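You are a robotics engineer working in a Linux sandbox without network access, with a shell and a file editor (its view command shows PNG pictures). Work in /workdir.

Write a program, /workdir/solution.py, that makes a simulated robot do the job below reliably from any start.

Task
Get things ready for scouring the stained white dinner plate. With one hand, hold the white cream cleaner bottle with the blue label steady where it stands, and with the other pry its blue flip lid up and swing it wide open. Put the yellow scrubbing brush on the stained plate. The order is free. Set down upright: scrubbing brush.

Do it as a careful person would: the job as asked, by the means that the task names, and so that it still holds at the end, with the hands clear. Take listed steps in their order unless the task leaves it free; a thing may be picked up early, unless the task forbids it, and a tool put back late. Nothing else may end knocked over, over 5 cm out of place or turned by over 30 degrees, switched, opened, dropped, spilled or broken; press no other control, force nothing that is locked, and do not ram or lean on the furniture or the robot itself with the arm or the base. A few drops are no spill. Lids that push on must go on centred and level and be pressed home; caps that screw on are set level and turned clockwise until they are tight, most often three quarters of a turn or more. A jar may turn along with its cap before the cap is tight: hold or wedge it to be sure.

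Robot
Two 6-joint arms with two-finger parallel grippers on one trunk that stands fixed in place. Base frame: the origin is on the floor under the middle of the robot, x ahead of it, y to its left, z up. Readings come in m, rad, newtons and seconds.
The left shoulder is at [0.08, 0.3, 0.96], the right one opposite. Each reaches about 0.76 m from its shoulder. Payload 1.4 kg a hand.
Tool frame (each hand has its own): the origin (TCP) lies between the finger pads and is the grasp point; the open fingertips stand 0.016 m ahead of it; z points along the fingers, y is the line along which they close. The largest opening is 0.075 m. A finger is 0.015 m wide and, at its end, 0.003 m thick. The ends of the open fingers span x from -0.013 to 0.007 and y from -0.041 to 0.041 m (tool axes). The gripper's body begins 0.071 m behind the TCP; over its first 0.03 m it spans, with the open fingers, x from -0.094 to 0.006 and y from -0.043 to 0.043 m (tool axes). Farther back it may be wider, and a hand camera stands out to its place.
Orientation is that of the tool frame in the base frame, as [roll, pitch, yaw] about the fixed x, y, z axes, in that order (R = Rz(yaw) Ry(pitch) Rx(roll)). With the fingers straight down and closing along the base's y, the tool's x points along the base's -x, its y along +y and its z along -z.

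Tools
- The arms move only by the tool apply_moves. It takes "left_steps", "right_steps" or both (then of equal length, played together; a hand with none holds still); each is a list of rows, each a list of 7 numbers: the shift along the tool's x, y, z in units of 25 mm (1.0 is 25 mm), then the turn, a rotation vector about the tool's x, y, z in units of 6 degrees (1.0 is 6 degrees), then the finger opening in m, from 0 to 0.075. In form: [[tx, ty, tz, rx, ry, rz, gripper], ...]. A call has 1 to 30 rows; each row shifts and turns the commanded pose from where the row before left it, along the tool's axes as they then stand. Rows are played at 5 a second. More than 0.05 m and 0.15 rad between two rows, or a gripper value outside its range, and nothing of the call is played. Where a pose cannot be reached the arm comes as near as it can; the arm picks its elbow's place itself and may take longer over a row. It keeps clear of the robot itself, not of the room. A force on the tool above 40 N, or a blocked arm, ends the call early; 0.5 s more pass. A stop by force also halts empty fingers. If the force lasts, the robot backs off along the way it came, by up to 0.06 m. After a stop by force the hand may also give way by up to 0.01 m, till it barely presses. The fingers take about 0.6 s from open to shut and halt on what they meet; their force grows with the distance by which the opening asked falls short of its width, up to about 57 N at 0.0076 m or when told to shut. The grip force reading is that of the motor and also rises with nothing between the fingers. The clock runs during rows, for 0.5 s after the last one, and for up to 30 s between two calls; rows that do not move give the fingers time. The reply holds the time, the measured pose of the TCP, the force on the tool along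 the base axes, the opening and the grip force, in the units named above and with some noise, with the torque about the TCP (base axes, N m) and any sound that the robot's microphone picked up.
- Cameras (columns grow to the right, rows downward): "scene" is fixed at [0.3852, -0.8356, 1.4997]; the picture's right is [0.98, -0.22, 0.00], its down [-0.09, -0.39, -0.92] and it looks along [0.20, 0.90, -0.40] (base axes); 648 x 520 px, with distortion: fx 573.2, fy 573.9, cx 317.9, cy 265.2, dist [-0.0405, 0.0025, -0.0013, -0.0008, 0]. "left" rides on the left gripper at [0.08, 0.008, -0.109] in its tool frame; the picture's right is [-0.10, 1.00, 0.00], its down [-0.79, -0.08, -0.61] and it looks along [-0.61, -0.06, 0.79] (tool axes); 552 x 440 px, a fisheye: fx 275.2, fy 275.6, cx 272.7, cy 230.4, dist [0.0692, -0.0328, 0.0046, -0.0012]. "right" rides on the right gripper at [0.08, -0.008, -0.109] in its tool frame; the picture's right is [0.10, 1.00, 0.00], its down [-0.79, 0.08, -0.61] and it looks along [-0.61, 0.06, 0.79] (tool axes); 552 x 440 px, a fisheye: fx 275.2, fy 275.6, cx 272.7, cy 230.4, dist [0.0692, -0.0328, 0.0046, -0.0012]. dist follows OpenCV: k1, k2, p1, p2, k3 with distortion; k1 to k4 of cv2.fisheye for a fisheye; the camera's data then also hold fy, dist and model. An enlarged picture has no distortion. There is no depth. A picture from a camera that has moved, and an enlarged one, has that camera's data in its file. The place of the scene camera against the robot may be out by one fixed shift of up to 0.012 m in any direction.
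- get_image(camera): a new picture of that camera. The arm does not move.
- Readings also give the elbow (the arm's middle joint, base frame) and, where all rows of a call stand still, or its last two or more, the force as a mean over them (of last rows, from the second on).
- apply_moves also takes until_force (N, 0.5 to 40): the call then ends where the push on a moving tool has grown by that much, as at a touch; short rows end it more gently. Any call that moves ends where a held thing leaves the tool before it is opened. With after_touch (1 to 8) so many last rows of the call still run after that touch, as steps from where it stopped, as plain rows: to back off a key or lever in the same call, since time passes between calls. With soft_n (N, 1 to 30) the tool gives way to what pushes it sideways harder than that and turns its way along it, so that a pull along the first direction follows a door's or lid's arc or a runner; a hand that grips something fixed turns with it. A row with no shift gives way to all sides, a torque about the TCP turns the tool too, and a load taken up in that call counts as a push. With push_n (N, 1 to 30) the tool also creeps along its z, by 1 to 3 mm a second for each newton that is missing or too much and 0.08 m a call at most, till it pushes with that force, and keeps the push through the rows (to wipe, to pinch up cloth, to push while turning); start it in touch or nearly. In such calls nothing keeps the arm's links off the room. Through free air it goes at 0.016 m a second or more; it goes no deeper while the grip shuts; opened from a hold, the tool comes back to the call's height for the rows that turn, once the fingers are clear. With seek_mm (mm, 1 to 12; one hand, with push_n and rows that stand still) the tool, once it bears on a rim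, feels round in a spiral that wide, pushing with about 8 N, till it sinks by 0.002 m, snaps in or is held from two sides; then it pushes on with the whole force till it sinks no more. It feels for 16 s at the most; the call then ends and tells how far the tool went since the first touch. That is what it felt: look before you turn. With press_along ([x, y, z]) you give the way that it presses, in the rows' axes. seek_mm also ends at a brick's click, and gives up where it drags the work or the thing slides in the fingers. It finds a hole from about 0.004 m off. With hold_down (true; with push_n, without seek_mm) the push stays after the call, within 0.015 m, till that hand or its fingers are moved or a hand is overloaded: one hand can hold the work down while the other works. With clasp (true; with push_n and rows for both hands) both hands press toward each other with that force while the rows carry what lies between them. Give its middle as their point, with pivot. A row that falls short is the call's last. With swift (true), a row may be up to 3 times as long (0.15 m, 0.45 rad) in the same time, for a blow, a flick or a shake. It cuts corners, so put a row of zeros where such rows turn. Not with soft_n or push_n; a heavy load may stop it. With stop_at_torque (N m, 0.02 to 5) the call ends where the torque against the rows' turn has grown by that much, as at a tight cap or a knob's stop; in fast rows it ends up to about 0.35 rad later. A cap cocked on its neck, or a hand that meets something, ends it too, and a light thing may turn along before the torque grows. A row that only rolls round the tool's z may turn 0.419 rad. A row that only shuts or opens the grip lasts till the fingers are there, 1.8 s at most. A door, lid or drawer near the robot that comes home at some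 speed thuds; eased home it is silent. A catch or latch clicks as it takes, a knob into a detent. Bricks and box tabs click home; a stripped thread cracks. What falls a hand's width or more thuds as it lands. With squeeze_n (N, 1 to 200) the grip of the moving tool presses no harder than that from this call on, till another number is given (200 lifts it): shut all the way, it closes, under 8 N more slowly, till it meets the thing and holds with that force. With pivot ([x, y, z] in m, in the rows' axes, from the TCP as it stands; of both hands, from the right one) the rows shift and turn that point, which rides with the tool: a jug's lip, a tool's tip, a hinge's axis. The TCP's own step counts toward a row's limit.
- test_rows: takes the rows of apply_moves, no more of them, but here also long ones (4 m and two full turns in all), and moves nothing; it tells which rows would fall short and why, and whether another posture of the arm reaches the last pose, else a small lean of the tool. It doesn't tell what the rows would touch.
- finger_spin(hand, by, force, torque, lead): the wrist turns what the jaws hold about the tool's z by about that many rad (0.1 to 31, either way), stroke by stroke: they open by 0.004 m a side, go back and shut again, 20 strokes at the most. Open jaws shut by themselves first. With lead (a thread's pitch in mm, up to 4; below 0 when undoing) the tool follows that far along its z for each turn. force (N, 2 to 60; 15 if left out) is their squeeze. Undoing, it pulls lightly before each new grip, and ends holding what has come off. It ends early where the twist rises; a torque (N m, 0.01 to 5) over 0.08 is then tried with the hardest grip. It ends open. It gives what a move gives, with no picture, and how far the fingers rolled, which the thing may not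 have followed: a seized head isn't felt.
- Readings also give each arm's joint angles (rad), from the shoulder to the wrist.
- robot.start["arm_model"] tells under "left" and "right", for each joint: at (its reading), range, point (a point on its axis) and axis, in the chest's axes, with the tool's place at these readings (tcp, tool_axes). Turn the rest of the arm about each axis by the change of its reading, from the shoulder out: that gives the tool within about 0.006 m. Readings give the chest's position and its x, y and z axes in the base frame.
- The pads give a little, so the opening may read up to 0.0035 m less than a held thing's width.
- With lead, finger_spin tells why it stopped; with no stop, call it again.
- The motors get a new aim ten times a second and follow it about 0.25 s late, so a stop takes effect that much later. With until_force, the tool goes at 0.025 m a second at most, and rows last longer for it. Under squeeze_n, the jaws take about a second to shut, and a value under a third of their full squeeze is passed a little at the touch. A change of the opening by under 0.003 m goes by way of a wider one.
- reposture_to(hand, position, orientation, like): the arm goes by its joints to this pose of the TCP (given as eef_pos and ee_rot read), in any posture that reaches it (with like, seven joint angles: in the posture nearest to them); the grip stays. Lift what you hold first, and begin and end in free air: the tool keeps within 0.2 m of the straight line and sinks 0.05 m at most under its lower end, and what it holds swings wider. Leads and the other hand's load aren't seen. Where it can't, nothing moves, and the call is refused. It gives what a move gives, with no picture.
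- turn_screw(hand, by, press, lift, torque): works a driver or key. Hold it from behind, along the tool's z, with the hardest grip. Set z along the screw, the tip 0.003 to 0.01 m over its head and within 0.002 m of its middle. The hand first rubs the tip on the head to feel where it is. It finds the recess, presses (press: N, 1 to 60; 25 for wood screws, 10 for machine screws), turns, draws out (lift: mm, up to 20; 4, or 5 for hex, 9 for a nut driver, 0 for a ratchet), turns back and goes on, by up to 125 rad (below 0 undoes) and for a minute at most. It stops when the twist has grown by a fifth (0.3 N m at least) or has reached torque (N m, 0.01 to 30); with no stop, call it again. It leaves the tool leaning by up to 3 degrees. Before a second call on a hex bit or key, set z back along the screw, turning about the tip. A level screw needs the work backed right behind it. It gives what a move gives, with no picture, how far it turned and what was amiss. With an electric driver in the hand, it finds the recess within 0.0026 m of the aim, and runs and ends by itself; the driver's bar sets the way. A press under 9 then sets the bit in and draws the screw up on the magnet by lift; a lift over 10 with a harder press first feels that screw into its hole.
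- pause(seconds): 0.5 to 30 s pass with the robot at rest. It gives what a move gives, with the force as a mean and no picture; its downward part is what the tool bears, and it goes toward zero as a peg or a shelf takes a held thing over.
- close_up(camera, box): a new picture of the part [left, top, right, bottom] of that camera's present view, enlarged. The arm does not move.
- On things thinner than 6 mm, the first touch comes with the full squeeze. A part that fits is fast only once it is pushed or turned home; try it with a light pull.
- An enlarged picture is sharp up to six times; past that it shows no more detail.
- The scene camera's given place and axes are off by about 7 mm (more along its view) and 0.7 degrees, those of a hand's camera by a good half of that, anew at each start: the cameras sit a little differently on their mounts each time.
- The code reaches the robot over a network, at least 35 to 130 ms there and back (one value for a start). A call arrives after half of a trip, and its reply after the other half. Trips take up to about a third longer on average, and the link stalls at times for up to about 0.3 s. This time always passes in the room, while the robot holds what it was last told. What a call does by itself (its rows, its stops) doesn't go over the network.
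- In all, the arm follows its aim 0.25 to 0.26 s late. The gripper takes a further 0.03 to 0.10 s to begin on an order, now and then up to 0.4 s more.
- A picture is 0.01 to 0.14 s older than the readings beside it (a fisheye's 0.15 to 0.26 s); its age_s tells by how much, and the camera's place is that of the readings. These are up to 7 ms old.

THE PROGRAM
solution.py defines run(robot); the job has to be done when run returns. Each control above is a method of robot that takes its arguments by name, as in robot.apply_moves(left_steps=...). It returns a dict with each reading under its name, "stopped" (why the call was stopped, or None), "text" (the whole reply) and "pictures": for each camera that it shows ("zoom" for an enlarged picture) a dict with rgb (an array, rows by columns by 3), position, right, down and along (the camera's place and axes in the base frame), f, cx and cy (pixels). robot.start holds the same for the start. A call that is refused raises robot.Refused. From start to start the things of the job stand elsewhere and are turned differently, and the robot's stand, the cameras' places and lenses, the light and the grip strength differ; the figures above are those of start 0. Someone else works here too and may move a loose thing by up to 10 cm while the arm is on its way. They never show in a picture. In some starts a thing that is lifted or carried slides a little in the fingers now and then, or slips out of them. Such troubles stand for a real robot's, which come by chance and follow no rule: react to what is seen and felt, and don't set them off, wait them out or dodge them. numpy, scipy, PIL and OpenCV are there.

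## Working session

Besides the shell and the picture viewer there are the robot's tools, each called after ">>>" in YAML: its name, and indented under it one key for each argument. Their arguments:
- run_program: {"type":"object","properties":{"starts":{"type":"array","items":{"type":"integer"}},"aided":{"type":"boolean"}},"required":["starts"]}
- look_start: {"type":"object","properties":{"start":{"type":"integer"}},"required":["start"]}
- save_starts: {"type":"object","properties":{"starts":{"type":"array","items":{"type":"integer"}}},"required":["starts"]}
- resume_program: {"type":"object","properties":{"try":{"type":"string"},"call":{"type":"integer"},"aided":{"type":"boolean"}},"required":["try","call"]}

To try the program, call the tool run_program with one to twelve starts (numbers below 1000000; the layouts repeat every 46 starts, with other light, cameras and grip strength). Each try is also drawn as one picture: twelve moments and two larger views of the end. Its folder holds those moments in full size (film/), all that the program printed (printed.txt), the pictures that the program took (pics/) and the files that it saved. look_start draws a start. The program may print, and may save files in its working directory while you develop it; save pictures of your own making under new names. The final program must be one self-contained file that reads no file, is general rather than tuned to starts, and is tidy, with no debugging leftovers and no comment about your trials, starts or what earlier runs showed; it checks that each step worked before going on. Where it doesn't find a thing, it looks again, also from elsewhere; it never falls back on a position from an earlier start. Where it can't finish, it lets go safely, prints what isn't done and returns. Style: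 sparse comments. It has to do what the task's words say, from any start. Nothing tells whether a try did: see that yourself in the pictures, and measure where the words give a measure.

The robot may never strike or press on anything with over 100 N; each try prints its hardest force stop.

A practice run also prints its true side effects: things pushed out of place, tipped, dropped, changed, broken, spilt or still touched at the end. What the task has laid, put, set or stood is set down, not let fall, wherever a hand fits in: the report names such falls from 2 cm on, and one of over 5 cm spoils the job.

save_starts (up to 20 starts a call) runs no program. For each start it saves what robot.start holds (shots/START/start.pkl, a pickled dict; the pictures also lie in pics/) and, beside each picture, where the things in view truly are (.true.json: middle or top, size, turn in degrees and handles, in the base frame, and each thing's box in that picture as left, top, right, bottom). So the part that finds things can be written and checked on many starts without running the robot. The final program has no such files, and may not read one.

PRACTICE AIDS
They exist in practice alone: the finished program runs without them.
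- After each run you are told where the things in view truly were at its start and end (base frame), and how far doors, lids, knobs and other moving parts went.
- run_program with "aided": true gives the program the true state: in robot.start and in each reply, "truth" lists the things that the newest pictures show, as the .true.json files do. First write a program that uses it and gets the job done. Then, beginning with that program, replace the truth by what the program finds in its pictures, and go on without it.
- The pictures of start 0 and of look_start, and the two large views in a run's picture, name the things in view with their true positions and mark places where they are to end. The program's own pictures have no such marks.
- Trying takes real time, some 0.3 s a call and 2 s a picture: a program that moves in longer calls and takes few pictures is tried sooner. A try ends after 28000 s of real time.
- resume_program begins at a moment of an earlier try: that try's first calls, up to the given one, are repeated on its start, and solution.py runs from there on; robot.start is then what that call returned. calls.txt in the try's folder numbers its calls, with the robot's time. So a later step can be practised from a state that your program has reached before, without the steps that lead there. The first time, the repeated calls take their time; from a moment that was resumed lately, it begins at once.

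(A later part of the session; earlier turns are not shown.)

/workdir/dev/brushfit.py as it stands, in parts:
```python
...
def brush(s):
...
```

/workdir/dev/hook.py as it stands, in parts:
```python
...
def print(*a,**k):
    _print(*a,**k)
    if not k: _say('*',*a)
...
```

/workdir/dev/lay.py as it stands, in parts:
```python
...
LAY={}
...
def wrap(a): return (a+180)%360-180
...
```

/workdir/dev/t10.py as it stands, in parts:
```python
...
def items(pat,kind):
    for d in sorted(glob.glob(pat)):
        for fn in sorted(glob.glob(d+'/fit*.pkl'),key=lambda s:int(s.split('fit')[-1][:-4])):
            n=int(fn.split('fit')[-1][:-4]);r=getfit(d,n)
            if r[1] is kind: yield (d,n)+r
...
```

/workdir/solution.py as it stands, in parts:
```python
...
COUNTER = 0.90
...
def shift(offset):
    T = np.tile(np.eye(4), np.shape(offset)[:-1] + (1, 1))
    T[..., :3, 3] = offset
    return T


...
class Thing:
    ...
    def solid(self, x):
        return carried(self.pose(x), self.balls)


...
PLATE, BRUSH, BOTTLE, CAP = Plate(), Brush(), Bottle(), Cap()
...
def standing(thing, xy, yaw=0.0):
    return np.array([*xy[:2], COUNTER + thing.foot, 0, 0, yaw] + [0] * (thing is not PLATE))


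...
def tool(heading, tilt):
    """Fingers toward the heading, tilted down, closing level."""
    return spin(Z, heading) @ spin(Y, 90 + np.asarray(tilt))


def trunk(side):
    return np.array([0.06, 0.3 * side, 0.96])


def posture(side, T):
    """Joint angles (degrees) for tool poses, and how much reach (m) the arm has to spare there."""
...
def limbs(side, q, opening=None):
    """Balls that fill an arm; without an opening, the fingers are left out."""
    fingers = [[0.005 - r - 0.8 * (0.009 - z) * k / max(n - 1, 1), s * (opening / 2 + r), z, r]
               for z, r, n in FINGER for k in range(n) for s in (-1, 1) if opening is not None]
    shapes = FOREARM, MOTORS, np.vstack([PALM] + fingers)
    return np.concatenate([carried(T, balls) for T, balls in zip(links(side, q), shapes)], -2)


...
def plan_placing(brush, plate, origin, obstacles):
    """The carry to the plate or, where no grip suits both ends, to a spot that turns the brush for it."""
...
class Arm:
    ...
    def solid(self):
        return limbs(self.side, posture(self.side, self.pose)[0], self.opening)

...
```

>>> run_program:
  starts: [461,463,465,468,470,473,475,477,480,482,487,493]

```text
start 461: the program ran to its end; ended at 278 s after 195 calls; force stops 0; side effects: none; picture: runs/058_start461/film.png
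truly, at the start (base frame, m): cream cleaner middle [0.497, 0.098, 1.003], turned 26.0 degrees; cream cleaner flip lid middle [0.497, 0.098, 1.11], turned to -0.0 degrees (shut 0.0, open 150.0); scrubbing brush middle [0.562, -0.091, 0.942], turned 33.0 degrees; dinner plate middle [0.82, -0.229, 0.912], turned -90.0 degrees; dishwasher start button middle [0.445, -0.26, 0.771], slid to -0.0 (shut 0.0, open 0.002); dishwasher power button middle [0.445, 0.08, 0.771], slid to -0.0 (shut 0.0, open 0.002); dishwasher program dial middle [0.436, 0.02, 0.777], turned to 0.0 degrees (shut 0.0, open 240.0)
truly, at the end (base frame, m): cream cleaner middle [0.496, 0.102, 1.003], turned 27.0 degrees; cream cleaner flip lid middle [0.479, 0.137, 1.114], turned to 150.0 degrees (shut 0.0, open 150.0); scrubbing brush middle [0.797, -0.23, 0.955], turned 7.0 degrees; dinner plate middle [0.82, -0.229, 0.912], turned -90.0 degrees; dishwasher start button middle [0.445, -0.26, 0.771], slid to -0.0 (shut 0.0, open 0.002)
truly, parts that move: cream cleaner flip lid turns from 0 (shut) to 150 (open) degrees: -0 at the start, -0 to 150 on the way, 150 at the end; dishwasher start button slides from 0 (shut) to 2 (open) mm: -0 at the start, -0 to -0 on the way, -0 at the end; dishwasher power button slides from 0 (shut) to 2 (open) mm: -0 at the start, -0 to -0 on the way, -0 at the end; dishwasher program dial turns from 0 (shut) to 240 (open) degrees: 0 at the start, 0 to 0 on the way, 0 at the end

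start 463: the program ran to its end; ended at 352 s after 240 calls; force stops 0; side effects: none; picture: runs/058_start463/film.png
truly, at the start (base frame, m): cream cleaner middle [0.498, 0.051, 1.003], turned 23.0 degrees; cream cleaner flip lid middle [0.498, 0.051, 1.11], turned to -0.0 degrees (shut 0.0, open 150.0); scrubbing brush middle [0.434, -0.127, 0.942], turned -58.0 degrees; dinner plate middle [0.72, -0.077, 0.912], turned -90.0 degrees; dishwasher power button middle [0.345, 0.18, 0.771], slid to -0.0 (shut 0.0, open 0.002); dishwasher program dial middle [0.336, 0.12, 0.777], turned to 0.0 degrees (shut 0.0, open 240.0); dishwasher start button middle [0.345, -0.16, 0.771], slid to -0.0 (shut 0.0, open 0.002); middle cupboard drawer middle [0.556, -0.486, 0.771], slid to 0.0 (shut 0.0, open 0.473); teaspoon middle [0.6, -0.65, 0.907], turned -90.0 degrees
truly, at the end (base frame, m): cream cleaner middle [0.498, 0.052, 1.003], turned 23.0 degrees; cream cleaner flip lid middle [0.482, 0.088, 1.114], turned to 150.0 degrees (shut 0.0, open 150.0); scrubbing brush middle [0.718, -0.072, 0.948], turned 19.0 degrees; dinner plate middle [0.72, -0.077, 0.912], turned -90.0 degrees; dishwasher power button middle [0.345, 0.18, 0.771], slid to -0.0 (shut 0.0, open 0.002); dishwasher start button middle [0.345, -0.16, 0.771], slid to -0.0 (shut 0.0, open 0.002); dishwasher program dial middle [0.336, 0.12, 0.777], turned to 0.0 degrees (shut 0.0, open 240.0)
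truly, parts that move: cream cleaner flip lid turns from 0 (shut) to 150 (open) degrees: -0 at the start, -0 to 150 on the way, 150 at the end; dishwasher power button slides from 0 (shut) to 2 (open) mm: -0 at the start, -0 to -0 on the way, -0 at the end; dishwasher program dial turns from 0 (shut) to 240 (open) degrees: 0 at the start, 0 to 0 on the way, 0 at the end; dishwasher start button slides from 0 (shut) to 2 (open) mm: -0 at the start, -0 to -0 on the way, -0 at the end; middle cupboard drawer slides from 0 (shut) to 473 (open) mm: 0 at the start, 0 to 0 on the way, 0 at the end

start 465: the program ran to its end; ended at 253 s after 166 calls; force stops 0; side effects: none; picture: runs/058_start465/film.png
truly, at the start (base frame, m): cream cleaner middle [0.522, 0.207, 1.003], turned 86.0 degrees; cream cleaner flip lid middle [0.522, 0.207, 1.11], turned to -0.0 degrees (shut 0.0, open 150.0); scrubbing brush middle [0.514, -0.081, 0.942], turned -138.0 degrees; dinner plate middle [0.82, -0.194, 0.912], turned -90.0 degrees; dishwasher power button middle [0.445, 0.28, 0.771], slid to -0.0 (shut 0.0, open 0.002); dishwasher program dial middle [0.436, 0.22, 0.777], turned to 0.0 degrees (shut 0.0, open 240.0); dishwasher start button middle [0.445, -0.06, 0.771], slid to -0.0 (shut 0.0, open 0.002); middle cupboard drawer middle [0.656, -0.386, 0.771], slid to 0.0 (shut 0.0, open 0.473)
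truly, at the end (base frame, m): cream cleaner middle [0.522, 0.208, 1.003], turned 86.0 degrees; cream cleaner flip lid middle [0.482, 0.21, 1.114], turned to 150.0 degrees (shut 0.0, open 150.0); scrubbing brush middle [0.769, -0.207, 0.957], turned -155.0 degrees; dinner plate middle [0.82, -0.194, 0.912], turned -90.0 degrees; dishwasher program dial middle [0.436, 0.22, 0.777], turned to 0.0 degrees (shut 0.0, open 240.0)
truly, parts that move: cream cleaner flip lid turns from 0 (shut) to 150 (open) degrees: -0 at the start, -0 to 150 on the way, 150 at the end; dishwasher power button slides from 0 (shut) to 2 (open) mm: -0 at the start, -0 to -0 on the way, -0 at the end; dishwasher program dial turns from 0 (shut) to 240 (open) degrees: 0 at the start, 0 to 0 on the way, 0 at the end; dishwasher start button slides from 0 (shut) to 2 (open) mm: -0 at the start, -0 to -0 on the way, -0 at the end; middle cupboard drawer slides from 0 (shut) to 473 (open) mm: 0 at the start, 0 to 0 on the way, 0 at the end

start 468: the program ran to its end; ended at 374 s after 251 calls; force stops 0; side effects: none; picture: runs/058_start468/film.png
truly, at the start (base frame, m): cream cleaner middle [0.564, 0.148, 1.003], turned -55.0 degrees; cream cleaner flip lid middle [0.564, 0.148, 1.11], turned to -0.0 degrees (shut 0.0, open 150.0); scrubbing brush middle [0.387, -0.137, 0.942], turned -96.0 degrees; dinner plate middle [0.669, -0.16, 0.912], turned 86.0 degrees; dishwasher power button middle [0.345, 0.28, 0.771], slid to -0.0 (shut 0.0, open 0.002); dishwasher program dial middle [0.336, 0.22, 0.777], turned to 0.0 degrees (shut 0.0, open 240.0); teaspoon middle [0.6, -0.55, 0.907], turned -90.0 degrees; middle cupboard drawer middle [0.556, -0.386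, 0.771], slid to 0.0 (shut 0.0, open 0.473); dishwasher start button middle [0.345, -0.06, 0.771], slid to -0.0 (shut 0.0, open 0.002)
truly, at the end (base frame, m): cream cleaner middle [0.565, 0.148, 1.003], turned -56.0 degrees; cream cleaner flip lid middle [0.597, 0.17, 1.114], turned to 148.0 degrees (shut 0.0, open 150.0); scrubbing brush middle [0.672, -0.171, 0.948], turned -169.0 degrees; dinner plate middle [0.67, -0.16, 0.912], turned 86.0 degrees; dishwasher power button middle [0.345, 0.28, 0.771], slid to -0.0 (shut 0.0, open 0.002); dishwasher program dial middle [0.336, 0.22, 0.777], turned to 0.0 degrees (shut 0.0, open 240.0)
truly, parts that move: cream cleaner flip lid turns from 0 (shut) to 150 (open) degrees: -0 at the start, -0 to 148 on the way, 148 at the end; dishwasher power button slides from 0 (shut) to 2 (open) mm: -0 at the start, -0 to -0 on the way, -0 at the end; dishwasher program dial turns from 0 (shut) to 240 (open) degrees: 0 at the start, 0 to 0 on the way, 0 at the end; middle cupboard drawer slides from 0 (shut) to 473 (open) mm: 0 at the start, 0 to 0 on the way, 0 at the end; dishwasher start button slides from 0 (shut) to 2 (open) mm: -0 at the start, -0 to -0 on the way, -0 at the end

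start 470: the program ran to its end; ended at 376 s after 246 calls; force stops 0; side effects: none; picture: runs/058_start470/film.png
truly, at the start (base frame, m): cream cleaner middle [0.602, 0.135, 1.003], turned 11.0 degrees; cream cleaner flip lid middle [0.602, 0.135, 1.11], turned to -0.0 degrees (shut 0.0, open 150.0); scrubbing brush middle [0.629, -0.169, 0.942], turned 87.0 degrees; dinner plate middle [0.82, -0.183, 0.912], turned -90.0 degrees; dishwasher start button middle [0.445, -0.26, 0.771], slid to -0.0 (shut 0.0, open 0.002); dishwasher power button middle [0.445, 0.08, 0.771], slid to -0.0 (shut 0.0, open 0.002); dishwasher program dial middle [0.436, 0.02, 0.777], turned to 0.0 degrees (shut 0.0, open 240.0)
truly, at the end (base frame, m): cream cleaner middle [0.603, 0.135, 1.003], turned 11.0 degrees; cream cleaner flip lid middle [0.595, 0.174, 1.114], turned to 150.0 degrees (shut 0.0, open 150.0); scrubbing brush middle [0.794, -0.182, 0.955], turned 35.0 degrees; dinner plate middle [0.82, -0.183, 0.912], turned -90.0 degrees; dishwasher start button middle [0.445, -0.26, 0.771], slid to -0.0 (shut 0.0, open 0.002)
truly, parts that move: cream cleaner flip lid turns from 0 (shut) to 150 (open) degrees: -0 at the start, -0 to 150 on the way, 150 at the end; dishwasher start button slides from 0 (shut) to 2 (open) mm: -0 at the start, -0 to -0 on the way, -0 at the end; dishwasher power button slides from 0 (shut) to 2 (open) mm: -0 at the start, -0 to -0 on the way, -0 at the end; dishwasher program dial turns from 0 (shut) to 240 (open) degrees: 0 at the start, 0 to 0 on the way, 0 at the end; pull nozzle slides from 0 (shut) to 4 (open) mm: -0 at the start, -0 to -0 on the way, -0 at the end

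start 473: the program ran to its end; ended at 247 s after 172 calls; force stops 0; side effects: none; picture: runs/058_start473/film.png
truly, at the start (base frame, m): cream cleaner middle [0.5, 0.199, 1.003], turned -76.0 degrees; cream cleaner flip lid middle [0.5, 0.199, 1.11], turned to -0.0 degrees (shut 0.0, open 150.0); scrubbing brush middle [0.525, 0.039, 0.942], turned -24.0 degrees; dinner plate middle [0.77, -0.006, 0.912], turned -90.0 degrees; dishwasher power button middle [0.395, 0.28, 0.771], slid to -0.0 (shut 0.0, open 0.002); dishwasher program dial middle [0.386, 0.22, 0.777], turned to 0.0 degrees (shut 0.0, open 240.0); dishwasher start button middle [0.395, -0.06, 0.771], slid to -0.0 (shut 0.0, open 0.002); middle cupboard drawer middle [0.606, -0.386, 0.771], slid to 0.0 (shut 0.0, open 0.473); teaspoon middle [0.65, -0.55, 0.907], turned -90.0 degrees
truly, at the end (base frame, m): cream cleaner middle [0.5, 0.199, 1.003], turned -77.0 degrees; cream cleaner flip lid middle [0.537, 0.207, 1.117], turned to 140.0 degrees (shut 0.0, open 150.0); scrubbing brush middle [0.769, -0.005, 0.948], turned 8.0 degrees; dinner plate middle [0.77, -0.006, 0.912], turned -90.0 degrees; dishwasher program dial middle [0.386, 0.22, 0.777], turned to 0.0 degrees (shut 0.0, open 240.0); dishwasher power button middle [0.395, 0.28, 0.771], slid to -0.0 (shut 0.0, open 0.002)
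truly, parts that move: cream cleaner flip lid turns from 0 (shut) to 150 (open) degrees: -0 at the start, -0 to 140 on the way, 140 at the end; dishwasher power button slides from 0 (shut) to 2 (open) mm: -0 at the start, -0 to -0 on the way, -0 at the end; dishwasher program dial turns from 0 (shut) to 240 (open) degrees: 0 at the start, 0 to 0 on the way, 0 at the end; dishwasher start button slides from 0 (shut) to 2 (open) mm: -0 at the start, -0 to -0 on the way, -0 at the end; middle cupboard drawer slides from 0 (shut) to 473 (open) mm: 0 at the start, 0 to 0 on the way, 0 at the end

start 475: the program ran to its end; ended at 330 s after 223 calls; force stops 0; side effects: none; picture: runs/058_start475/film.png
truly, at the start (base frame, m): cream cleaner middle [0.531, 0.028, 1.003], turned 90.0 degrees; cream cleaner flip lid middle [0.531, 0.028, 1.11], turned to -0.0 degrees (shut 0.0, open 150.0); scrubbing brush middle [0.512, -0.216, 0.942], turned 141.0 degrees; dinner plate middle [0.752, -0.2, 0.912], turned -90.0 degrees; dishwasher power button middle [0.395, 0.23, 0.771], slid to -0.0 (shut 0.0, open 0.002); dishwasher program dial middle [0.386, 0.17, 0.777], turned to 0.0 degrees (shut 0.0, open 240.0); dishwasher start button middle [0.395, -0.11, 0.771], slid to -0.0 (shut 0.0, open 0.002); middle cupboard drawer middle [0.606, -0.436, 0.771], slid to 0.0 (shut 0.0, open 0.473)
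truly, at the end (base frame, m): cream cleaner middle [0.531, 0.026, 1.003], turned 90.0 degrees; cream cleaner flip lid middle [0.491, 0.026, 1.114], turned to 150.0 degrees (shut 0.0, open 150.0); scrubbing brush middle [0.75, -0.2, 0.948], turned -172.0 degrees; dinner plate middle [0.752, -0.2, 0.912], turned -90.0 degrees; dishwasher program dial middle [0.386, 0.17, 0.777], turned to 0.0 degrees (shut 0.0, open 240.0); dishwasher start button middle [0.395, -0.11, 0.771], slid to -0.0 (shut 0.0, open 0.002)
truly, parts that move: cream cleaner flip lid turns from 0 (shut) to 150 (open) degrees: -0 at the start, -0 to 150 on the way, 150 at the end; dishwasher power button slides from 0 (shut) to 2 (open) mm: -0 at the start, -0 to -0 on the way, -0 at the end; dishwasher program dial turns from 0 (shut) to 240 (open) degrees: 0 at the start, 0 to 0 on the way, 0 at the end; dishwasher start button slides from 0 (shut) to 2 (open) mm: -0 at the start, -0 to -0 on the way, -0 at the end; middle cupboard drawer slides from 0 (shut) to 473 (open) mm: 0 at the start, 0 to 0 on the way, 0 at the end

start 477: the program ran to its end; ended at 307 s after 208 calls; force stops 0; side effects: none; picture: runs/058_start477/film.png
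truly, at the start (base frame, m): cream cleaner middle [0.458, 0.106, 1.003], turned -31.0 degrees; cream cleaner flip lid middle [0.458, 0.106, 1.11], turned to -0.0 degrees (shut 0.0, open 150.0); scrubbing brush middle [0.54, -0.135, 0.942], turned -45.0 degrees; dinner plate middle [0.77, -0.23, 0.912], turned -90.0 degrees; dishwasher power button middle [0.395, 0.23, 0.771], slid to -0.0 (shut 0.0, open 0.002); dishwasher program dial middle [0.386, 0.17, 0.777], turned to 0.0 degrees (shut 0.0, open 240.0); dishwasher start button middle [0.395, -0.11, 0.771], slid to -0.0 (shut 0.0, open 0.002); middle cupboard drawer middle [0.606, -0.436, 0.771], slid to 0.0 (shut 0.0, open 0.473)
truly, at the end (base frame, m): cream cleaner middle [0.459, 0.105, 1.003], turned -31.0 degrees; cream cleaner flip lid middle [0.479, 0.138, 1.114], turned to 149.0 degrees (shut 0.0, open 150.0); scrubbing brush middle [0.775, -0.23, 0.948], turned -6.0 degrees; dinner plate middle [0.773, -0.23, 0.912], turned -90.0 degrees; dishwasher program dial middle [0.386, 0.17, 0.777], turned to 0.0 degrees (shut 0.0, open 240.0); dishwasher start button middle [0.395, -0.11, 0.771], slid to -0.0 (shut 0.0, open 0.002)
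truly, parts that move: cream cleaner flip lid turns from 0 (shut) to 150 (open) degrees: -0 at the start, -0 to 149 on the way, 149 at the end; dishwasher power button slides from 0 (shut) to 2 (open) mm: -0 at the start, -0 to -0 on the way, -0 at the end; dishwasher program dial turns from 0 (shut) to 240 (open) degrees: 0 at the start, 0 to 0 on the way, 0 at the end; dishwasher start button slides from 0 (shut) to 2 (open) mm: -0 at the start, -0 to -0 on the way, -0 at the end; middle cupboard drawer slides from 0 (shut) to 473 (open) mm: 0 at the start, 0 to 0 on the way, 0 at the end

start 480: the program ran to its end; ended at 388 s after 265 calls; force stops 0; side effects: none; picture: runs/058_start480/film.png
truly, at the start (base frame, m): cream cleaner middle [0.605, 0.04, 1.003], turned 110.0 degrees; cream cleaner flip lid middle [0.605, 0.04, 1.11], turned to -0.0 degrees (shut 0.0, open 150.0); scrubbing brush middle [0.467, -0.019, 0.942], turned 101.0 degrees; dinner plate middle [0.82, -0.187, 0.912], turned -90.0 degrees; dishwasher power button middle [0.445, 0.28, 0.771], slid to -0.0 (shut 0.0, open 0.002); dishwasher program dial middle [0.436, 0.22, 0.777], turned to 0.0 degrees (shut 0.0, open 240.0); dishwasher start button middle [0.445, -0.06, 0.771], slid to -0.0 (shut 0.0, open 0.002); middle cupboard drawer middle [0.656, -0.386, 0.771], slid to 0.0 (shut 0.0, open 0.473)
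truly, at the end (base frame, m): cream cleaner middle [0.606, 0.04, 1.003], turned 109.0 degrees; cream cleaner flip lid middle [0.569, 0.027, 1.114], turned to 148.4 degrees (shut 0.0, open 150.0); scrubbing brush middle [0.791, -0.187, 0.956], turned 7.0 degrees; dinner plate middle [0.82, -0.187, 0.912], turned -90.0 degrees; dishwasher program dial middle [0.436, 0.22, 0.777], turned to 0.0 degrees (shut 0.0, open 240.0)
truly, parts that move: cream cleaner flip lid turns from 0 (shut) to 150 (open) degrees: -0 at the start, -0 to 148.4 on the way, 148.4 at the end; dishwasher power button slides from 0 (shut) to 2 (open) mm: -0 at the start, -0 to -0 on the way, -0 at the end; dishwasher program dial turns from 0 (shut) to 240 (open) degrees: 0 at the start, 0 to 0 on the way, 0 at the end; dishwasher start button slides from 0 (shut) to 2 (open) mm: -0 at the start, -0 to -0 on the way, -0 at the end; middle cupboard drawer slides from 0 (shut) to 473 (open) mm: 0 at the start, 0 to 0 on the way, 0 at the end

start 482: the program ran to its end; ended at 364 s after 236 calls; force stops 0; side effects: none; picture: runs/058_start482/film.png
truly, at the start (base frame, m): cream cleaner middle [0.492, 0.198, 1.003], turned 49.0 degrees; cream cleaner flip lid middle [0.492, 0.198, 1.11], turned to -0.0 degrees (shut 0.0, open 150.0); scrubbing brush middle [0.506, -0.078, 0.942], turned -122.0 degrees; dinner plate middle [0.82, -0.185, 0.912], turned -90.0 degrees; dishwasher start button middle [0.445, -0.26, 0.771], slid to -0.0 (shut 0.0, open 0.002); dishwasher power button middle [0.445, 0.08, 0.771], slid to -0.0 (shut 0.0, open 0.002); dishwasher program dial middle [0.436, 0.02, 0.777], turned to 0.0 degrees (shut 0.0, open 240.0)
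truly, at the end (base frame, m): cream cleaner middle [0.493, 0.198, 1.003], turned 49.0 degrees; cream cleaner flip lid middle [0.463, 0.224, 1.114], turned to 150.0 degrees (shut 0.0, open 150.0); scrubbing brush middle [0.789, -0.181, 0.955], turned -142.0 degrees; dinner plate middle [0.82, -0.185, 0.912], turned -90.0 degrees; dishwasher start button middle [0.445, -0.26, 0.771], slid to -0.0 (shut 0.0, open 0.002)
truly, parts that move: cream cleaner flip lid turns from 0 (shut) to 150 (open) degrees: -0 at the start, -0 to 150 on the way, 150 at the end; dishwasher start button slides from 0 (shut) to 2 (open) mm: -0 at the start, -0 to -0 on the way, -0 at the end; dishwasher power button slides from 0 (shut) to 2 (open) mm: -0 at the start, -0 to -0 on the way, -0 at the end; dishwasher program dial turns from 0 (shut) to 240 (open) degrees: 0 at the start, 0 to 0 on the way, 0 at the end; pull nozzle slides from 0 (shut) to 4 (open) mm: -0 at the start, -0 to -0 on the way, -0 at the end
the right hand was stopped: stopped in row 1 (right hand): the held thing left the tool; the commanded pose is now the measured one
the right hand was stopped: stopped in row 1 (right hand): the held thing left the tool; the commanded pose is now the measured one

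start 487: the program ran to its end; ended at 602 s after 406 calls; force stops 0; side effects: none; picture: runs/058_start487/film.png
truly, at the start (base frame, m): cream cleaner middle [0.632, 0.268, 1.003], turned -62.0 degrees; cream cleaner flip lid middle [0.632, 0.268, 1.11], turned to -0.0 degrees (shut 0.0, open 150.0); scrubbing brush middle [0.573, -0.041, 0.942], turned -93.0 degrees; dinner plate middle [0.803, -0.082, 0.912], turned 86.0 degrees; dishwasher power button middle [0.445, 0.23, 0.771], slid to -0.0 (shut 0.0, open 0.002); dishwasher program dial middle [0.436, 0.17, 0.777], turned to 0.0 degrees (shut 0.0, open 240.0); dishwasher start button middle [0.445, -0.11, 0.771], slid to -0.0 (shut 0.0, open 0.002); middle cupboard drawer middle [0.656, -0.436, 0.771], slid to 0.0 (shut 0.0, open 0.473)
truly, at the end (base frame, m): cream cleaner middle [0.631, 0.263, 1.003], turned -62.0 degrees; cream cleaner flip lid middle [0.665, 0.281, 1.114], turned to 147.1 degrees (shut 0.0, open 150.0); scrubbing brush middle [0.762, -0.093, 0.956], turned -149.0 degrees; dinner plate middle [0.803, -0.082, 0.912], turned 86.0 degrees; dishwasher program dial middle [0.436, 0.17, 0.777], turned to 0.0 degrees (shut 0.0, open 240.0)
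truly, parts that move: cream cleaner flip lid turns from 0 (shut) to 150 (open) degrees: -0 at the start, -0 to 147.1 on the way, 147.1 at the end; dishwasher power button slides from 0 (shut) to 2 (open) mm: -0 at the start, -0 to -0 on the way, -0 at the end; dishwasher program dial turns from 0 (shut) to 240 (open) degrees: 0 at the start, 0 to 0 on the way, 0 at the end; dishwasher start button slides from 0 (shut) to 2 (open) mm: -0 at the start, -0 to -0 on the way, -0 at the end; middle cupboard drawer slides from 0 (shut) to 473 (open) mm: 0 at the start, 0 to 0 on the way, 0 at the end; pull nozzle slides from 0 (shut) to 4 (open) mm: -0 at the start, -0 to -0 on the way, -0 at the end

start 493: the program ran to its end; ended at 333 s after 225 calls; force stops 0; side effects: none; picture: runs/058_start493/film.png
truly, at the start (base frame, m): cream cleaner middle [0.526, 0.284, 1.003], turned -25.0 degrees; cream cleaner flip lid middle [0.526, 0.284, 1.11], turned to -0.0 degrees (shut 0.0, open 150.0); scrubbing brush middle [0.506, -0.146, 0.942], turned 130.0 degrees; dinner plate middle [0.752, -0.087, 0.912], turned 87.0 degrees; dishwasher power button middle [0.395, 0.28, 0.771], slid to -0.0 (shut 0.0, open 0.002); dishwasher program dial middle [0.386, 0.22, 0.777], turned to 0.0 degrees (shut 0.0, open 240.0); dishwasher start button middle [0.395, -0.06, 0.771], slid to -0.0 (shut 0.0, open 0.002); middle cupboard drawer middle [0.606, -0.386, 0.771], slid to 0.0 (shut 0.0, open 0.473); teaspoon middle [0.65, -0.55, 0.907], turned -90.0 degrees
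truly, at the end (base frame, m): cream cleaner middle [0.526, 0.284, 1.003], turned -27.0 degrees; cream cleaner flip lid middle [0.543, 0.319, 1.114], turned to 150.0 degrees (shut 0.0, open 150.0); scrubbing brush middle [0.737, -0.094, 0.954], turned 177.0 degrees; dinner plate middle [0.752, -0.087, 0.912], turned 87.0 degrees; dishwasher program dial middle [0.386, 0.22, 0.777], turned to 0.0 degrees (shut 0.0, open 240.0)
truly, parts that move: cream cleaner flip lid turns from 0 (shut) to 150 (open) degrees: -0 at the start, -0 to 150 on the way, 150 at the end; dishwasher power button slides from 0 (shut) to 2 (open) mm: -0 at the start, -0 to -0 on the way, -0 at the end; dishwasher program dial turns from 0 (shut) to 240 (open) degrees: 0 at the start, 0 to 0 on the way, 0 at the end; dishwasher start button slides from 0 (shut) to 2 (open) mm: -0 at the start, -0 to -0 on the way, -0 at the end; middle cupboard drawer slides from 0 (shut) to 473 (open) mm: 0 at the start, 0 to 0 on the way, 0 at the end; pull nozzle slides from 0 (shut) to 4 (open) mm: -0 at the start, -0 to -0 on the way, -0 at the end
the right hand was stopped: stopped in row 1 (right hand): the held thing left the tool; the commanded pose is now the measured one
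```

View /workdir/runs/058_start465/film.png

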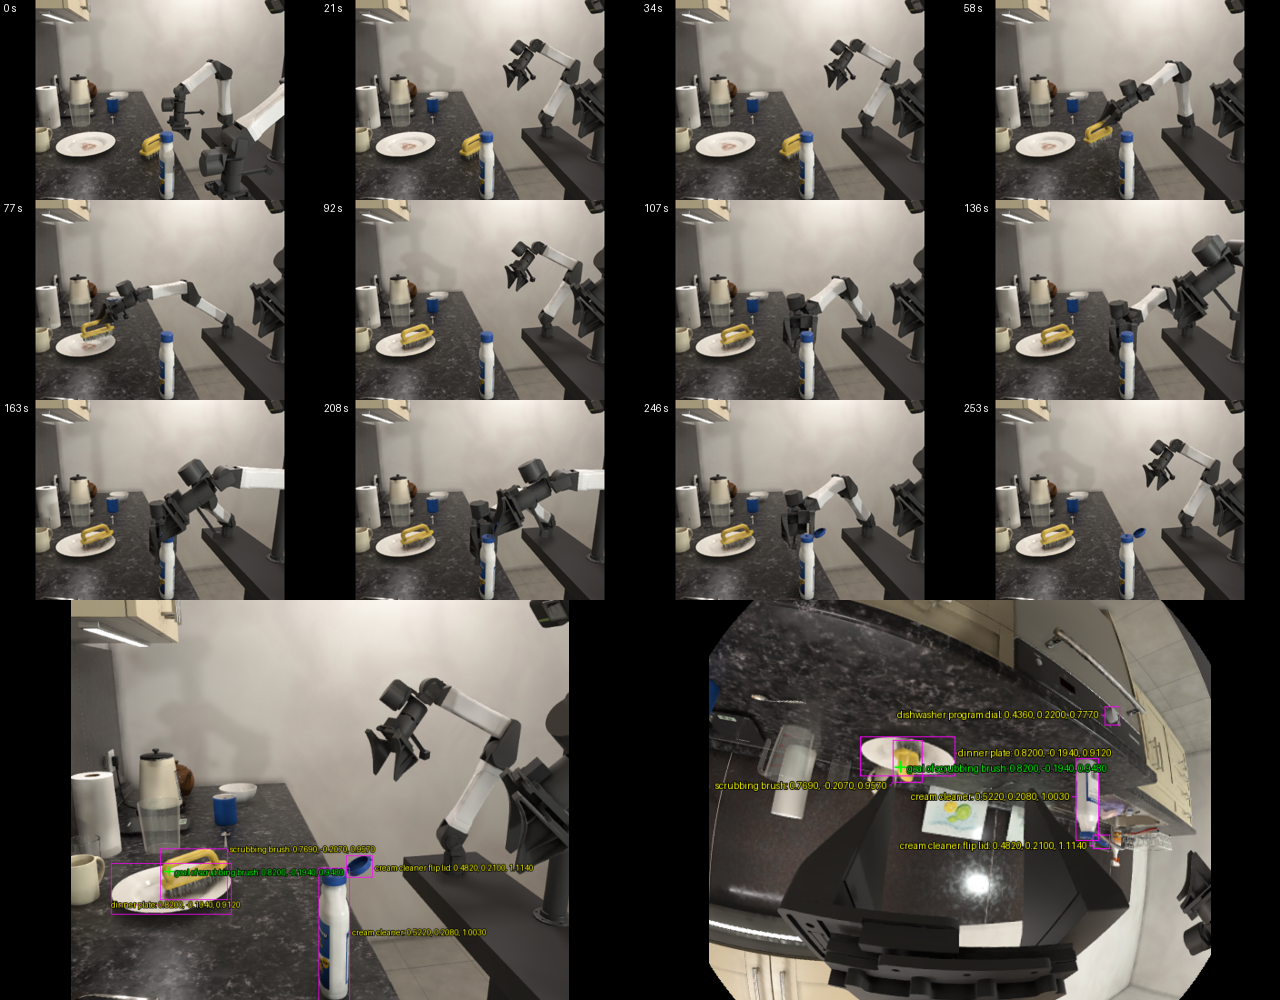

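View /workdir/runs/058_start487/film.png

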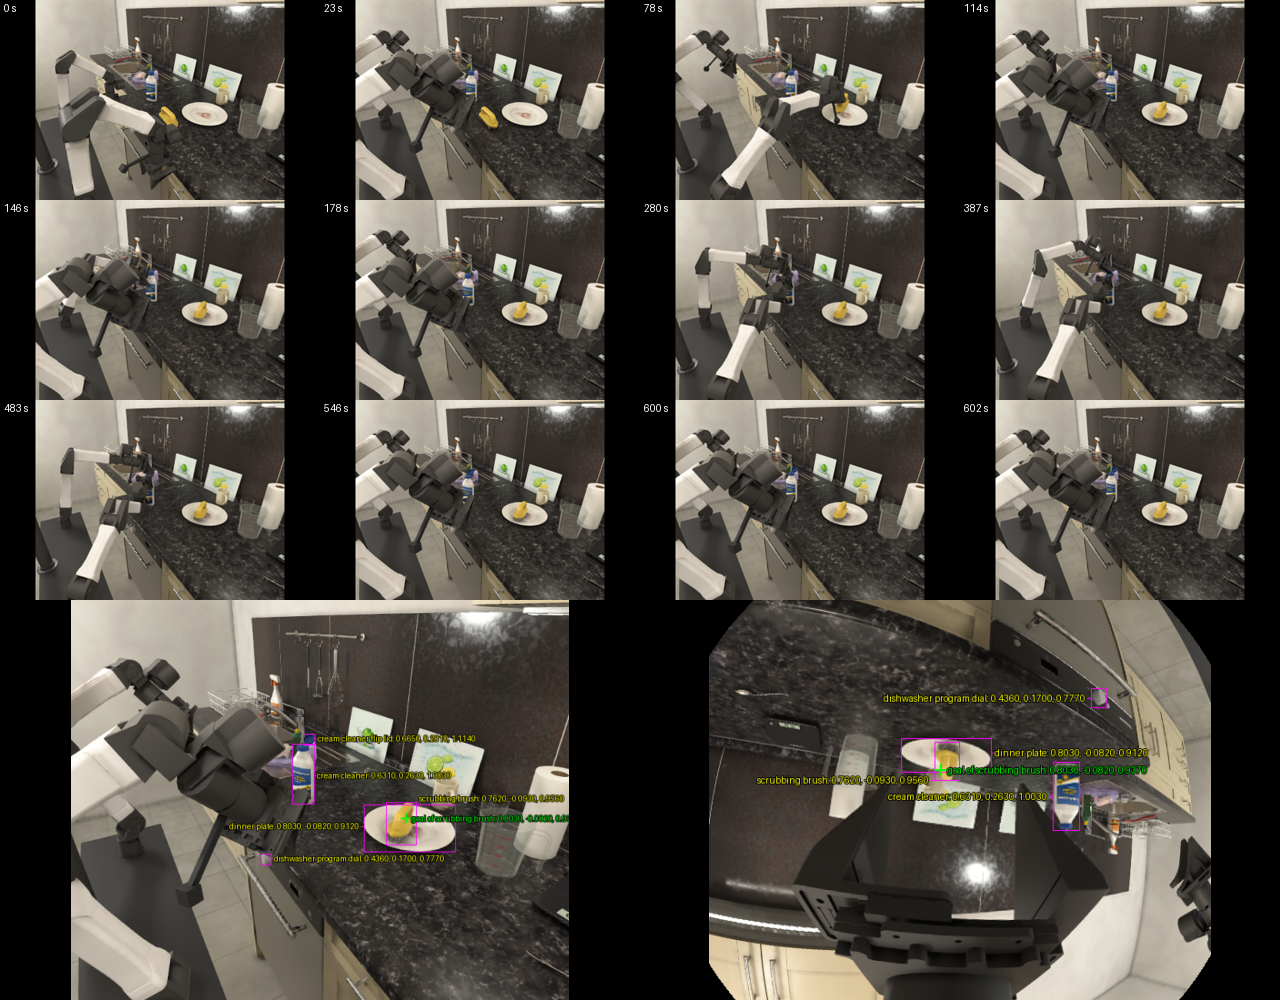

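```bash
cd /workdir && cmp solution.py runs/058_start487/solution.py && echo "same as run" && ls && ls dev | head -80 && ls runs/058_start465/film
```

```text
same as run
__pycache__
dev
pics
runs
shots
solution.py
src
src_v1
src_v2
src_v3
src_v4
src_v5
start0
a.png
a.txt
b.txt
base.py
botfit.py
brushfit.py
build.sh
capdim.py
data.py
ed.py
exp.py
fallen.pkl
finger_hook.py
fits.sh
hook.py
kin.py
last.sh
lay.py
lay_hook.py
lidlog.py
m.png
mont.py
reach.py
refit.py
roll_hook.py
sheet0.png
sheet1.png
sheet2.png
sheet3.png
sheet4.png
sheet5.png
sheet6.png
sheet7.png
showlog.py
sum.py
summ.py
t1.py
t10.py
t11.py
t12.py
t13.py
t14.py
t15.py
t16.py
t17.py
t18.py
t19.py
t2.py
t20.py
t21.py
t22.py
t23.py
t24.py
t25.py
t26.py
t26b.py
t27.py
t28.py
t29.py
t3.py
t30.py
t31.py
t32.py
t33.py
t34.py
t35.pkl
t35.py
t36.py
t37.py
t38.py
t39.py
t4.py
t40.py
t5.py
t6.py
t7.py
t8.py
t9.py
util.py
v2.py
00_0s.png
01_21s.png
02_34s.png
03_58s.png
04_77s.png
05_92s.png
06_107s.png
07_136s.png
08_163s.png
09_208s.png
10_246s.png
11_253s.png
```

```bash
cd /workdir && cat dev/lay.py dev/ed.py dev/build.sh; echo ----; cat dev/hook.py | head -70; echo ----; cat dev/sum.py; ls shots | wc -l; ls shots | sort -n | tr '\n' ' '
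```

```text
import json,numpy as np
LAY={}
for s in range(46):
    T={}
    for c in('scene','left','right'):
        for t in json.load(open(f'/workdir/shots/{s}/pics/000_{c}.true.json'))['things']: T.setdefault(t['name'],t)
    LAY[s]=T
def wrap(a): return (a+180)%360-180
if __name__=='__main__':
  for s,T in LAY.items():
    b=T['cream cleaner'];c=np.array(b['centre']);psi=wrap(b['yaw']-90)
    o=f'{s:2d} B({c[0]:.2f},{c[1]:5.2f}) psi{psi:5.0f}'
    for n,g in(('L',1),('R',-1)):
        d=c[:2]-[0.06,0.3*g];a=np.degrees(np.arctan2(d[1],d[0]));o+=f' {n} d{np.hypot(*d):.2f} r{a:4.0f} al{wrap(a-psi-180):5.0f}'
    r=T['scrubbing brush'];p=T['dinner plate']
    o+=f" br({r['centre'][0]:.2f},{r['centre'][1]:5.2f}) {r['yaw']:4.0f} pl({p['centre'][0]:.2f},{p['centre'][1]:5.2f}) dR{np.hypot(p['centre'][0]-.06,p['centre'][1]+.3):.2f}"
    print(o)
V,P,R='/workdir/src/1_vision.py','/workdir/src/2_plan.py','/workdir/src/3_robot.py'
def sub(path, old, new):
    s=open(path).read(); assert s.count(old)==1,(path,old,s.count(old)); open(path,'w').write(s.replace(old,new))
cd /workdir; cat src/[0-9]*.py > solution.py
if [ "$1" != final ]; then cat dev/hook.py >> solution.py; echo "_VERBOSE=${1:-0}" >> solution.py; [ -n "$2" ] && cat $2 >> solution.py; fi; python -c "import ast;ast.parse(open('solution.py').read())"
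----


import pickle as _pk, time as _tm
_S=dict(truth={},n=0,calls=0,log=open('dbg.txt','w'))
def _say(*a): print(*a,file=_S['log'],flush=True)
def _tx(thing):
    T=_S['truth']
    if thing.name in('bottle','lid'):
        t=T.get('cream cleaner');l=T.get('cream cleaner flip lid',{})
        return None if t is None else np.array([*t['centre'][:2],t['centre'][2]+0.1025,t['tilt'],0,t['yaw'],l.get('now',0)])
    t=T.get('scrubbing brush' if thing.name=='brush' else 'dinner plate')
    return None if t is None else np.array([*t['centre'][:2],t['foot_top_z'][0],t['tilt'],0,t['yaw']])
def _f(x): return '-' if x is None else '[%.0f %.0f %.0f|%.1f %.1f %.1f'%(*x[:3]*1000,*x[3:6])+('|%.0f]'%x[6] if len(x)>6 else ']')
_locate=locate
def locate(view,thing,guesses,radius,spread):
    q,x=_locate(view,thing,guesses,radius,spread)
    if thing is not CAP: _log(view,thing,guesses,radius,spread,q,x)
    return q,x
_ll=locate_lid
def locate_lid(view,x0,angles):
    q,x=_ll(view,x0,angles);_log(view,CAP,[x0],list(angles),None,q,x);return q,x
def _log(view,thing,guesses,radius,spread,q,x):
    _S['n']+=1
    im=view.rgb.astype(np.uint8).copy();im[...,1]=np.where(view.clear<.5,np.minimum(im[...,1],215)+40,im[...,1]);S=Silhouette(view,thing,x);i,j,sh,n=S.outline(thing.grain);P=thing.placed(x,S.vertices)
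    for u in view.project(P[i]*(1-sh)+P[j]*sh): cv2.circle(im,(int(u[0]*16),int(u[1]*16)),20,(255,0,0),-1,cv2.LINE_AA,4)
    cv2.imwrite('fit%02d.jpg'%_S['n'],im[...,::-1])
    v=copy.copy(view);v.rgb=v.rgb.round().astype(np.uint8);v.clear=v.clear.astype(np.uint8)
    _pk.dump((v.__dict__,type(thing).__name__,guesses,radius,spread,q,x,_tx(thing)),open('fit%02d.pkl'%_S['n'],'wb'))
    _say('fit%02d c%d'%(_S['n'],_S['calls']),type(thing).__name__,'q%.2f'%q,_f(x),'true',_f(_tx(thing)),'S' if norm(view.pos-_S['scene'])<0.05 else 'H',radius if thing is not CAP else '')
class _Spy:
    def __init__(s,r): s._r=r;s.start=r.start;_S['scene']=np.array(r.start.get('pictures',{}).get('scene',{}).get('position',[0.385,-0.836,1.5]));s.Refused=r.Refused
    def __getattr__(s,k):
        def f(**a):
            r=getattr(s._r,k)(**a);_S['calls']+=1
            for t in r.get('truth',[]): _S['truth'][t['name']]=t
            if r.get('stopped') or any('reach' in n for n in r) or 'sound' in r['text'].lower(): _say('c%d'%_S['calls'],k,r['stopped'],[l[:150] for l in r['text'].split('\n') if 'reach' in l or 'sound' in l.lower()])
            return r
        return f
def _wrap(cls,name,fn):
    old=getattr(cls,name)
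    def new(s,*a,**k):
        c=_S['calls'];out=old(s,*a,**k);fn(s,c,a,out);return out
    setattr(cls,name,new)
def _err(s,T): o,r=difference(T,s.pose);return f'{(o*1000).round(1)} {r.round(1)}'
_wrap(Arm,'settle',lambda s,c,a,o:_say('  settle',s.name,(_S['calls']-c)//2,_err(s,a[0]),'stretch',((s.bias@s.aim-s.pose)[:3,3]*1000).round()))
_wrap(Arm,'jaws',lambda s,c,a,o:_say('  c%d jaws'%_S['calls'],s.name,a,s.opening,_err(s,s.aim)) if a[0]==0 or _VERBOSE else 0)
_wrap(Arm,'lower',lambda s,c,a,o:_say('  lower',_S['calls']-c,_err(s,s.aim),s.opening))
_wrap(Arm,'prepare',lambda s,c,a,o:_say('  mount',s.name,(s.camera.error*1000).round(1)))
def _carry(s,*poses):
    z=[]
    for p in poses: _oc(s,p);z.append(round((s.pose-p)[2,3]*1000))
    _say('  carry',z)
_oc=Arm.carry;Arm.carry=_carry
_Q=[]
def _ql(s,c,a,o): _Q.append((len(a),posture(s.side,s.aim)[0],posture(s.side,s.pose)[0],s.jaw));_pk.dump(_Q,open('q.pkl','wb'))
_wrap(Arm,'move',_ql)
def _ht(G): return 'h%.0f t%.0f r%.0f'%(azimuth(G[:3,2]),np.degrees(np.arcsin(-G[2,2])),np.degrees(np.arcsin(G[2,1]*.99999)))
_pb,_pr,_ph=plan_placing,plan_righting,plan_hold
def _pl(n,p): _say('plan %s %.1f'%(n,p[0]),*((p[1],_ht(p[2]),'w%.0f'%(p[3]*1000),_f(p[4])) if p[1] else ()));return p
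def plan_placing(*a): return _pl('brush',_pb(*a))
def plan_righting(*a): return _pl('right',_pr(*a))
def plan_hold(*a):
    p=_ph(*a);_say('plan hold %.1f'%p[0],*((p[1],_ht(p[2]),'z%.0f'%(p[2][2,3]*1000)) if p[1] else ()));return p
_print=print
def print(*a,**k):
    _print(*a,**k)
    if not k: _say('*',*a)
_run=run
def run(robot):
    _run(_Spy(robot))
----
import sys,glob,re,os
runs=sorted(glob.glob('/workdir/runs/*'));k=sys.argv[1] if len(sys.argv)>1 else runs[-1].split('/')[-1][:3]
for d in sorted(glob.glob(f'/workdir/runs/{k}_*'),key=lambda d:int(d.split('start')[1])):
    s=int(d.split('start')[1]);o=[f'{s}({s%46})'];low=[]
    if len(sys.argv)>2 and str(s) not in sys.argv[2:]: continue
    for l in open(d+'/dbg.txt') if os.path.exists(d+'/dbg.txt') else []:
        l=l.strip()
        if l.startswith('plan'): o.append('|'+re.sub(r' \[.*','',l[5:]))
        elif l.startswith('fit'):
            q=float(re.search(r'q([\d.]+)',l)[1]);n=l.split()[2]
            if q<0.45 and not l.endswith('S 0.11') and not l.endswith('S 0.04'): o.append(f'{l[3:5]}{n[:2]}q{q}')
            if n=='Cap':
                a=re.findall(r'\|(-?\d+)\]',l);t=re.search(r'true \[.*?\|([\d.]+)',l)
                e=('S' if ' S' in l else '')+f'{abs(int(a[0]))}'+(f'/{abs(int(a[1]))}' if len(a)>1 else '')+(f'^{t[1]}' if t and float(t[1])>2 else '')
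                if o[-1]!=e: o.append(e)
        elif 'jaws' in l:
            w=float(re.search(r'\) ([\d.]+) ',l)[1]);o.append(f'J{w*1000:.0f}')
        elif re.match(r'c\d+ ',l): o.append('!'+re.sub(r"apply_moves|None|hand out of reach, approached as far as the arm can|the commanded pose is now the measured one|\(1 is at the shoulder\)",'',l)[:110].replace('stopped in','').replace('the held thing left the tool','SLIP'))
        elif l.startswith('*') and 'was stopped' not in l: o.append(l[:60])
    print(' '.join(o))
46
0 1 2 3 4 5 6 7 8 9 10 11 12 13 14 15 16 17 18 19 20 21 22 23 24 25 26 27 28 29 30 31 32 33 34 35 36 37 38 39 40 41 42 43 44 45 
```

```bash
cd /workdir && cat > dev/t50.py <<'EOF'
import sys,pickle;sys.path.insert(0,'/workdir');sys.path.insert(0,'/workdir/dev')
from solution import *
from lay import LAY
out={}
for s,T in LAY.items():
    b,r,p=T['cream cleaner'],T['scrubbing brush'],T['dinner plate']
    bottle=standing(BOTTLE,b['centre'],b['yaw']);brush=standing(BRUSH,r['centre'],r['yaw']);plate=standing(PLATE,p['centre'])
    ob={}
    for side in (1,-1):
        rest=shift([0.27,-0.3*side,1.15])@tool(25*side,48)
        ob[side]=np.vstack([BOTTLE.solid(bottle),PLATE.solid(plate),limbs(-side,posture(-side,rest)[0],0.075)])
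    o=brush
    for n in range(3):
        pl=plan_placing(brush,plate,o,ob);brush=pl.spot
        if brush[2]>COUNTER: break
    short=norm((brush-plate)[:2])
    G=pl.grip
    out[s]=(brush,plate,ob)
    if short>0.005: print(s,'n',n,'side',pl.side,'cost %.1f short %.0f yaw %.0f'%(pl.cost,short*1000,wrap(brush[5])),'grip x %.0f tilt %.0f'%(G[0,3]*1000,np.degrees(np.arcsin(-G[2,2]))),'d %.3f'%min(norm((plate[:2]-trunk(k)[:2])) for k in (1,-1)))
pickle.dump(out,open('/workdir/dev/t50.pkl','wb'))
EOF
python dev/t50.py
```

```text
Traceback (most recent call last):
  File "/workdir/dev/t50.py", line 16, in <module>
    short=norm((brush-plate)[:2])
                ~~~~~^~~~~~
ValueError: operands could not be broadcast together with shapes (7,) (6,) 
```

```bash
cd /workdir && sed -i 's/norm((brush-plate)\[:2\])/norm(brush[:2]-plate[:2])/' dev/t50.py && python dev/t50.py
```

```text
1 n 0 side -1 cost 3.7 short 20 yaw 5 grip x -42 tilt 20 d 0.763
2 n 0 side -1 cost 5.0 short 20 yaw -1 grip x -42 tilt 18 d 0.772
5 n 0 side -1 cost 6.7 short 30 yaw 178 grip x 22 tilt 15 d 0.767
6 n 0 side -1 cost 1.3 short 10 yaw -162 grip x 22 tilt 25 d 0.694
7 n 1 side -1 cost 4.5 short 30 yaw 14 grip x -42 tilt 20 d 0.768
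10 n 0 side -1 cost 9.0 short 40 yaw 29 grip x -26 tilt 20 d 0.769
11 n 0 side -1 cost 3.5 short 20 yaw -157 grip x 22 tilt 20 d 0.740
12 n 0 side -1 cost 6.7 short 30 yaw 177 grip x 22 tilt 15 d 0.766
13 n 0 side -1 cost 4.6 short 20 yaw 12 grip x -42 tilt 18 d 0.768
14 n 0 side -1 cost 2.8 short 20 yaw 10 grip x -42 tilt 24 d 0.737
15 n 0 side -1 cost 1.4 short 10 yaw -172 grip x 22 tilt 25 d 0.699
16 n 1 side -1 cost 2.0 short 10 yaw 14 grip x -42 tilt 25 d 0.733
17 n 0 side -1 cost 2.0 short 10 yaw 6 grip x -26 tilt 24 d 0.713
18 n 0 side -1 cost 3.7 short 20 yaw -159 grip x 22 tilt 20 d 0.741
19 n 0 side -1 cost 2.7 short 10 yaw -169 grip x 22 tilt 20 d 0.723
20 n 1 side -1 cost 4.5 short 30 yaw 8 grip x -42 tilt 20 d 0.768
21 n 0 side -1 cost 7.9 short 30 yaw -177 grip x 22 tilt 13 d 0.778
22 n 0 side -1 cost 6.8 short 30 yaw 179 grip x 22 tilt 15 d 0.769
23 n 0 side -1 cost 2.5 short 10 yaw 16 grip x -42 tilt 20 d 0.740
24 n 0 side -1 cost 4.8 short 30 yaw 10 grip x -42 tilt 20 d 0.773
25 n 0 side -1 cost 6.2 short 20 yaw 21 grip x -42 tilt 16 d 0.773
26 n 1 side -1 cost 4.6 short 30 yaw 9 grip x -42 tilt 20 d 0.770
27 n 0 side -1 cost 7.1 short 30 yaw -154 grip x 22 tilt 15 d 0.774
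28 n 0 side -1 cost 5.1 short 30 yaw 11 grip x -42 tilt 20 d 0.774
32 n 0 side -1 cost 1.8 short 10 yaw -179 grip x 22 tilt 24 d 0.695
33 n 0 side -1 cost 4.1 short 10 yaw -173 grip x 22 tilt 23 d 0.724
34 n 0 side -1 cost 3.4 short 10 yaw -160 grip x 22 tilt 23 d 0.722
36 n 0 side -1 cost 4.6 short 30 yaw 22 grip x -42 tilt 20 d 0.768
37 n 1 side -1 cost 1.9 short 10 yaw 3 grip x -42 tilt 24 d 0.727
38 n 1 side 1 cost 2.7 short 10 yaw -22 grip x -42 tilt 20 d 0.745
39 n 0 side -1 cost 2.4 short 20 yaw -171 grip x 22 tilt 25 d 0.719
40 n 0 side -1 cost 1.1 short 10 yaw -169 grip x 22 tilt 30 d 0.671
41 n 1 side -1 cost 3.9 short 20 yaw 11 grip x -42 tilt 20 d 0.764
43 n 0 side -1 cost 1.7 short 10 yaw 6 grip x -42 tilt 25 d 0.727
44 n 0 side -1 cost 4.7 short 10 yaw -172 grip x 22 tilt 18 d 0.739
45 n 0 side -1 cost 5.9 short 20 yaw -160 grip x 22 tilt 15 d 0.762
```

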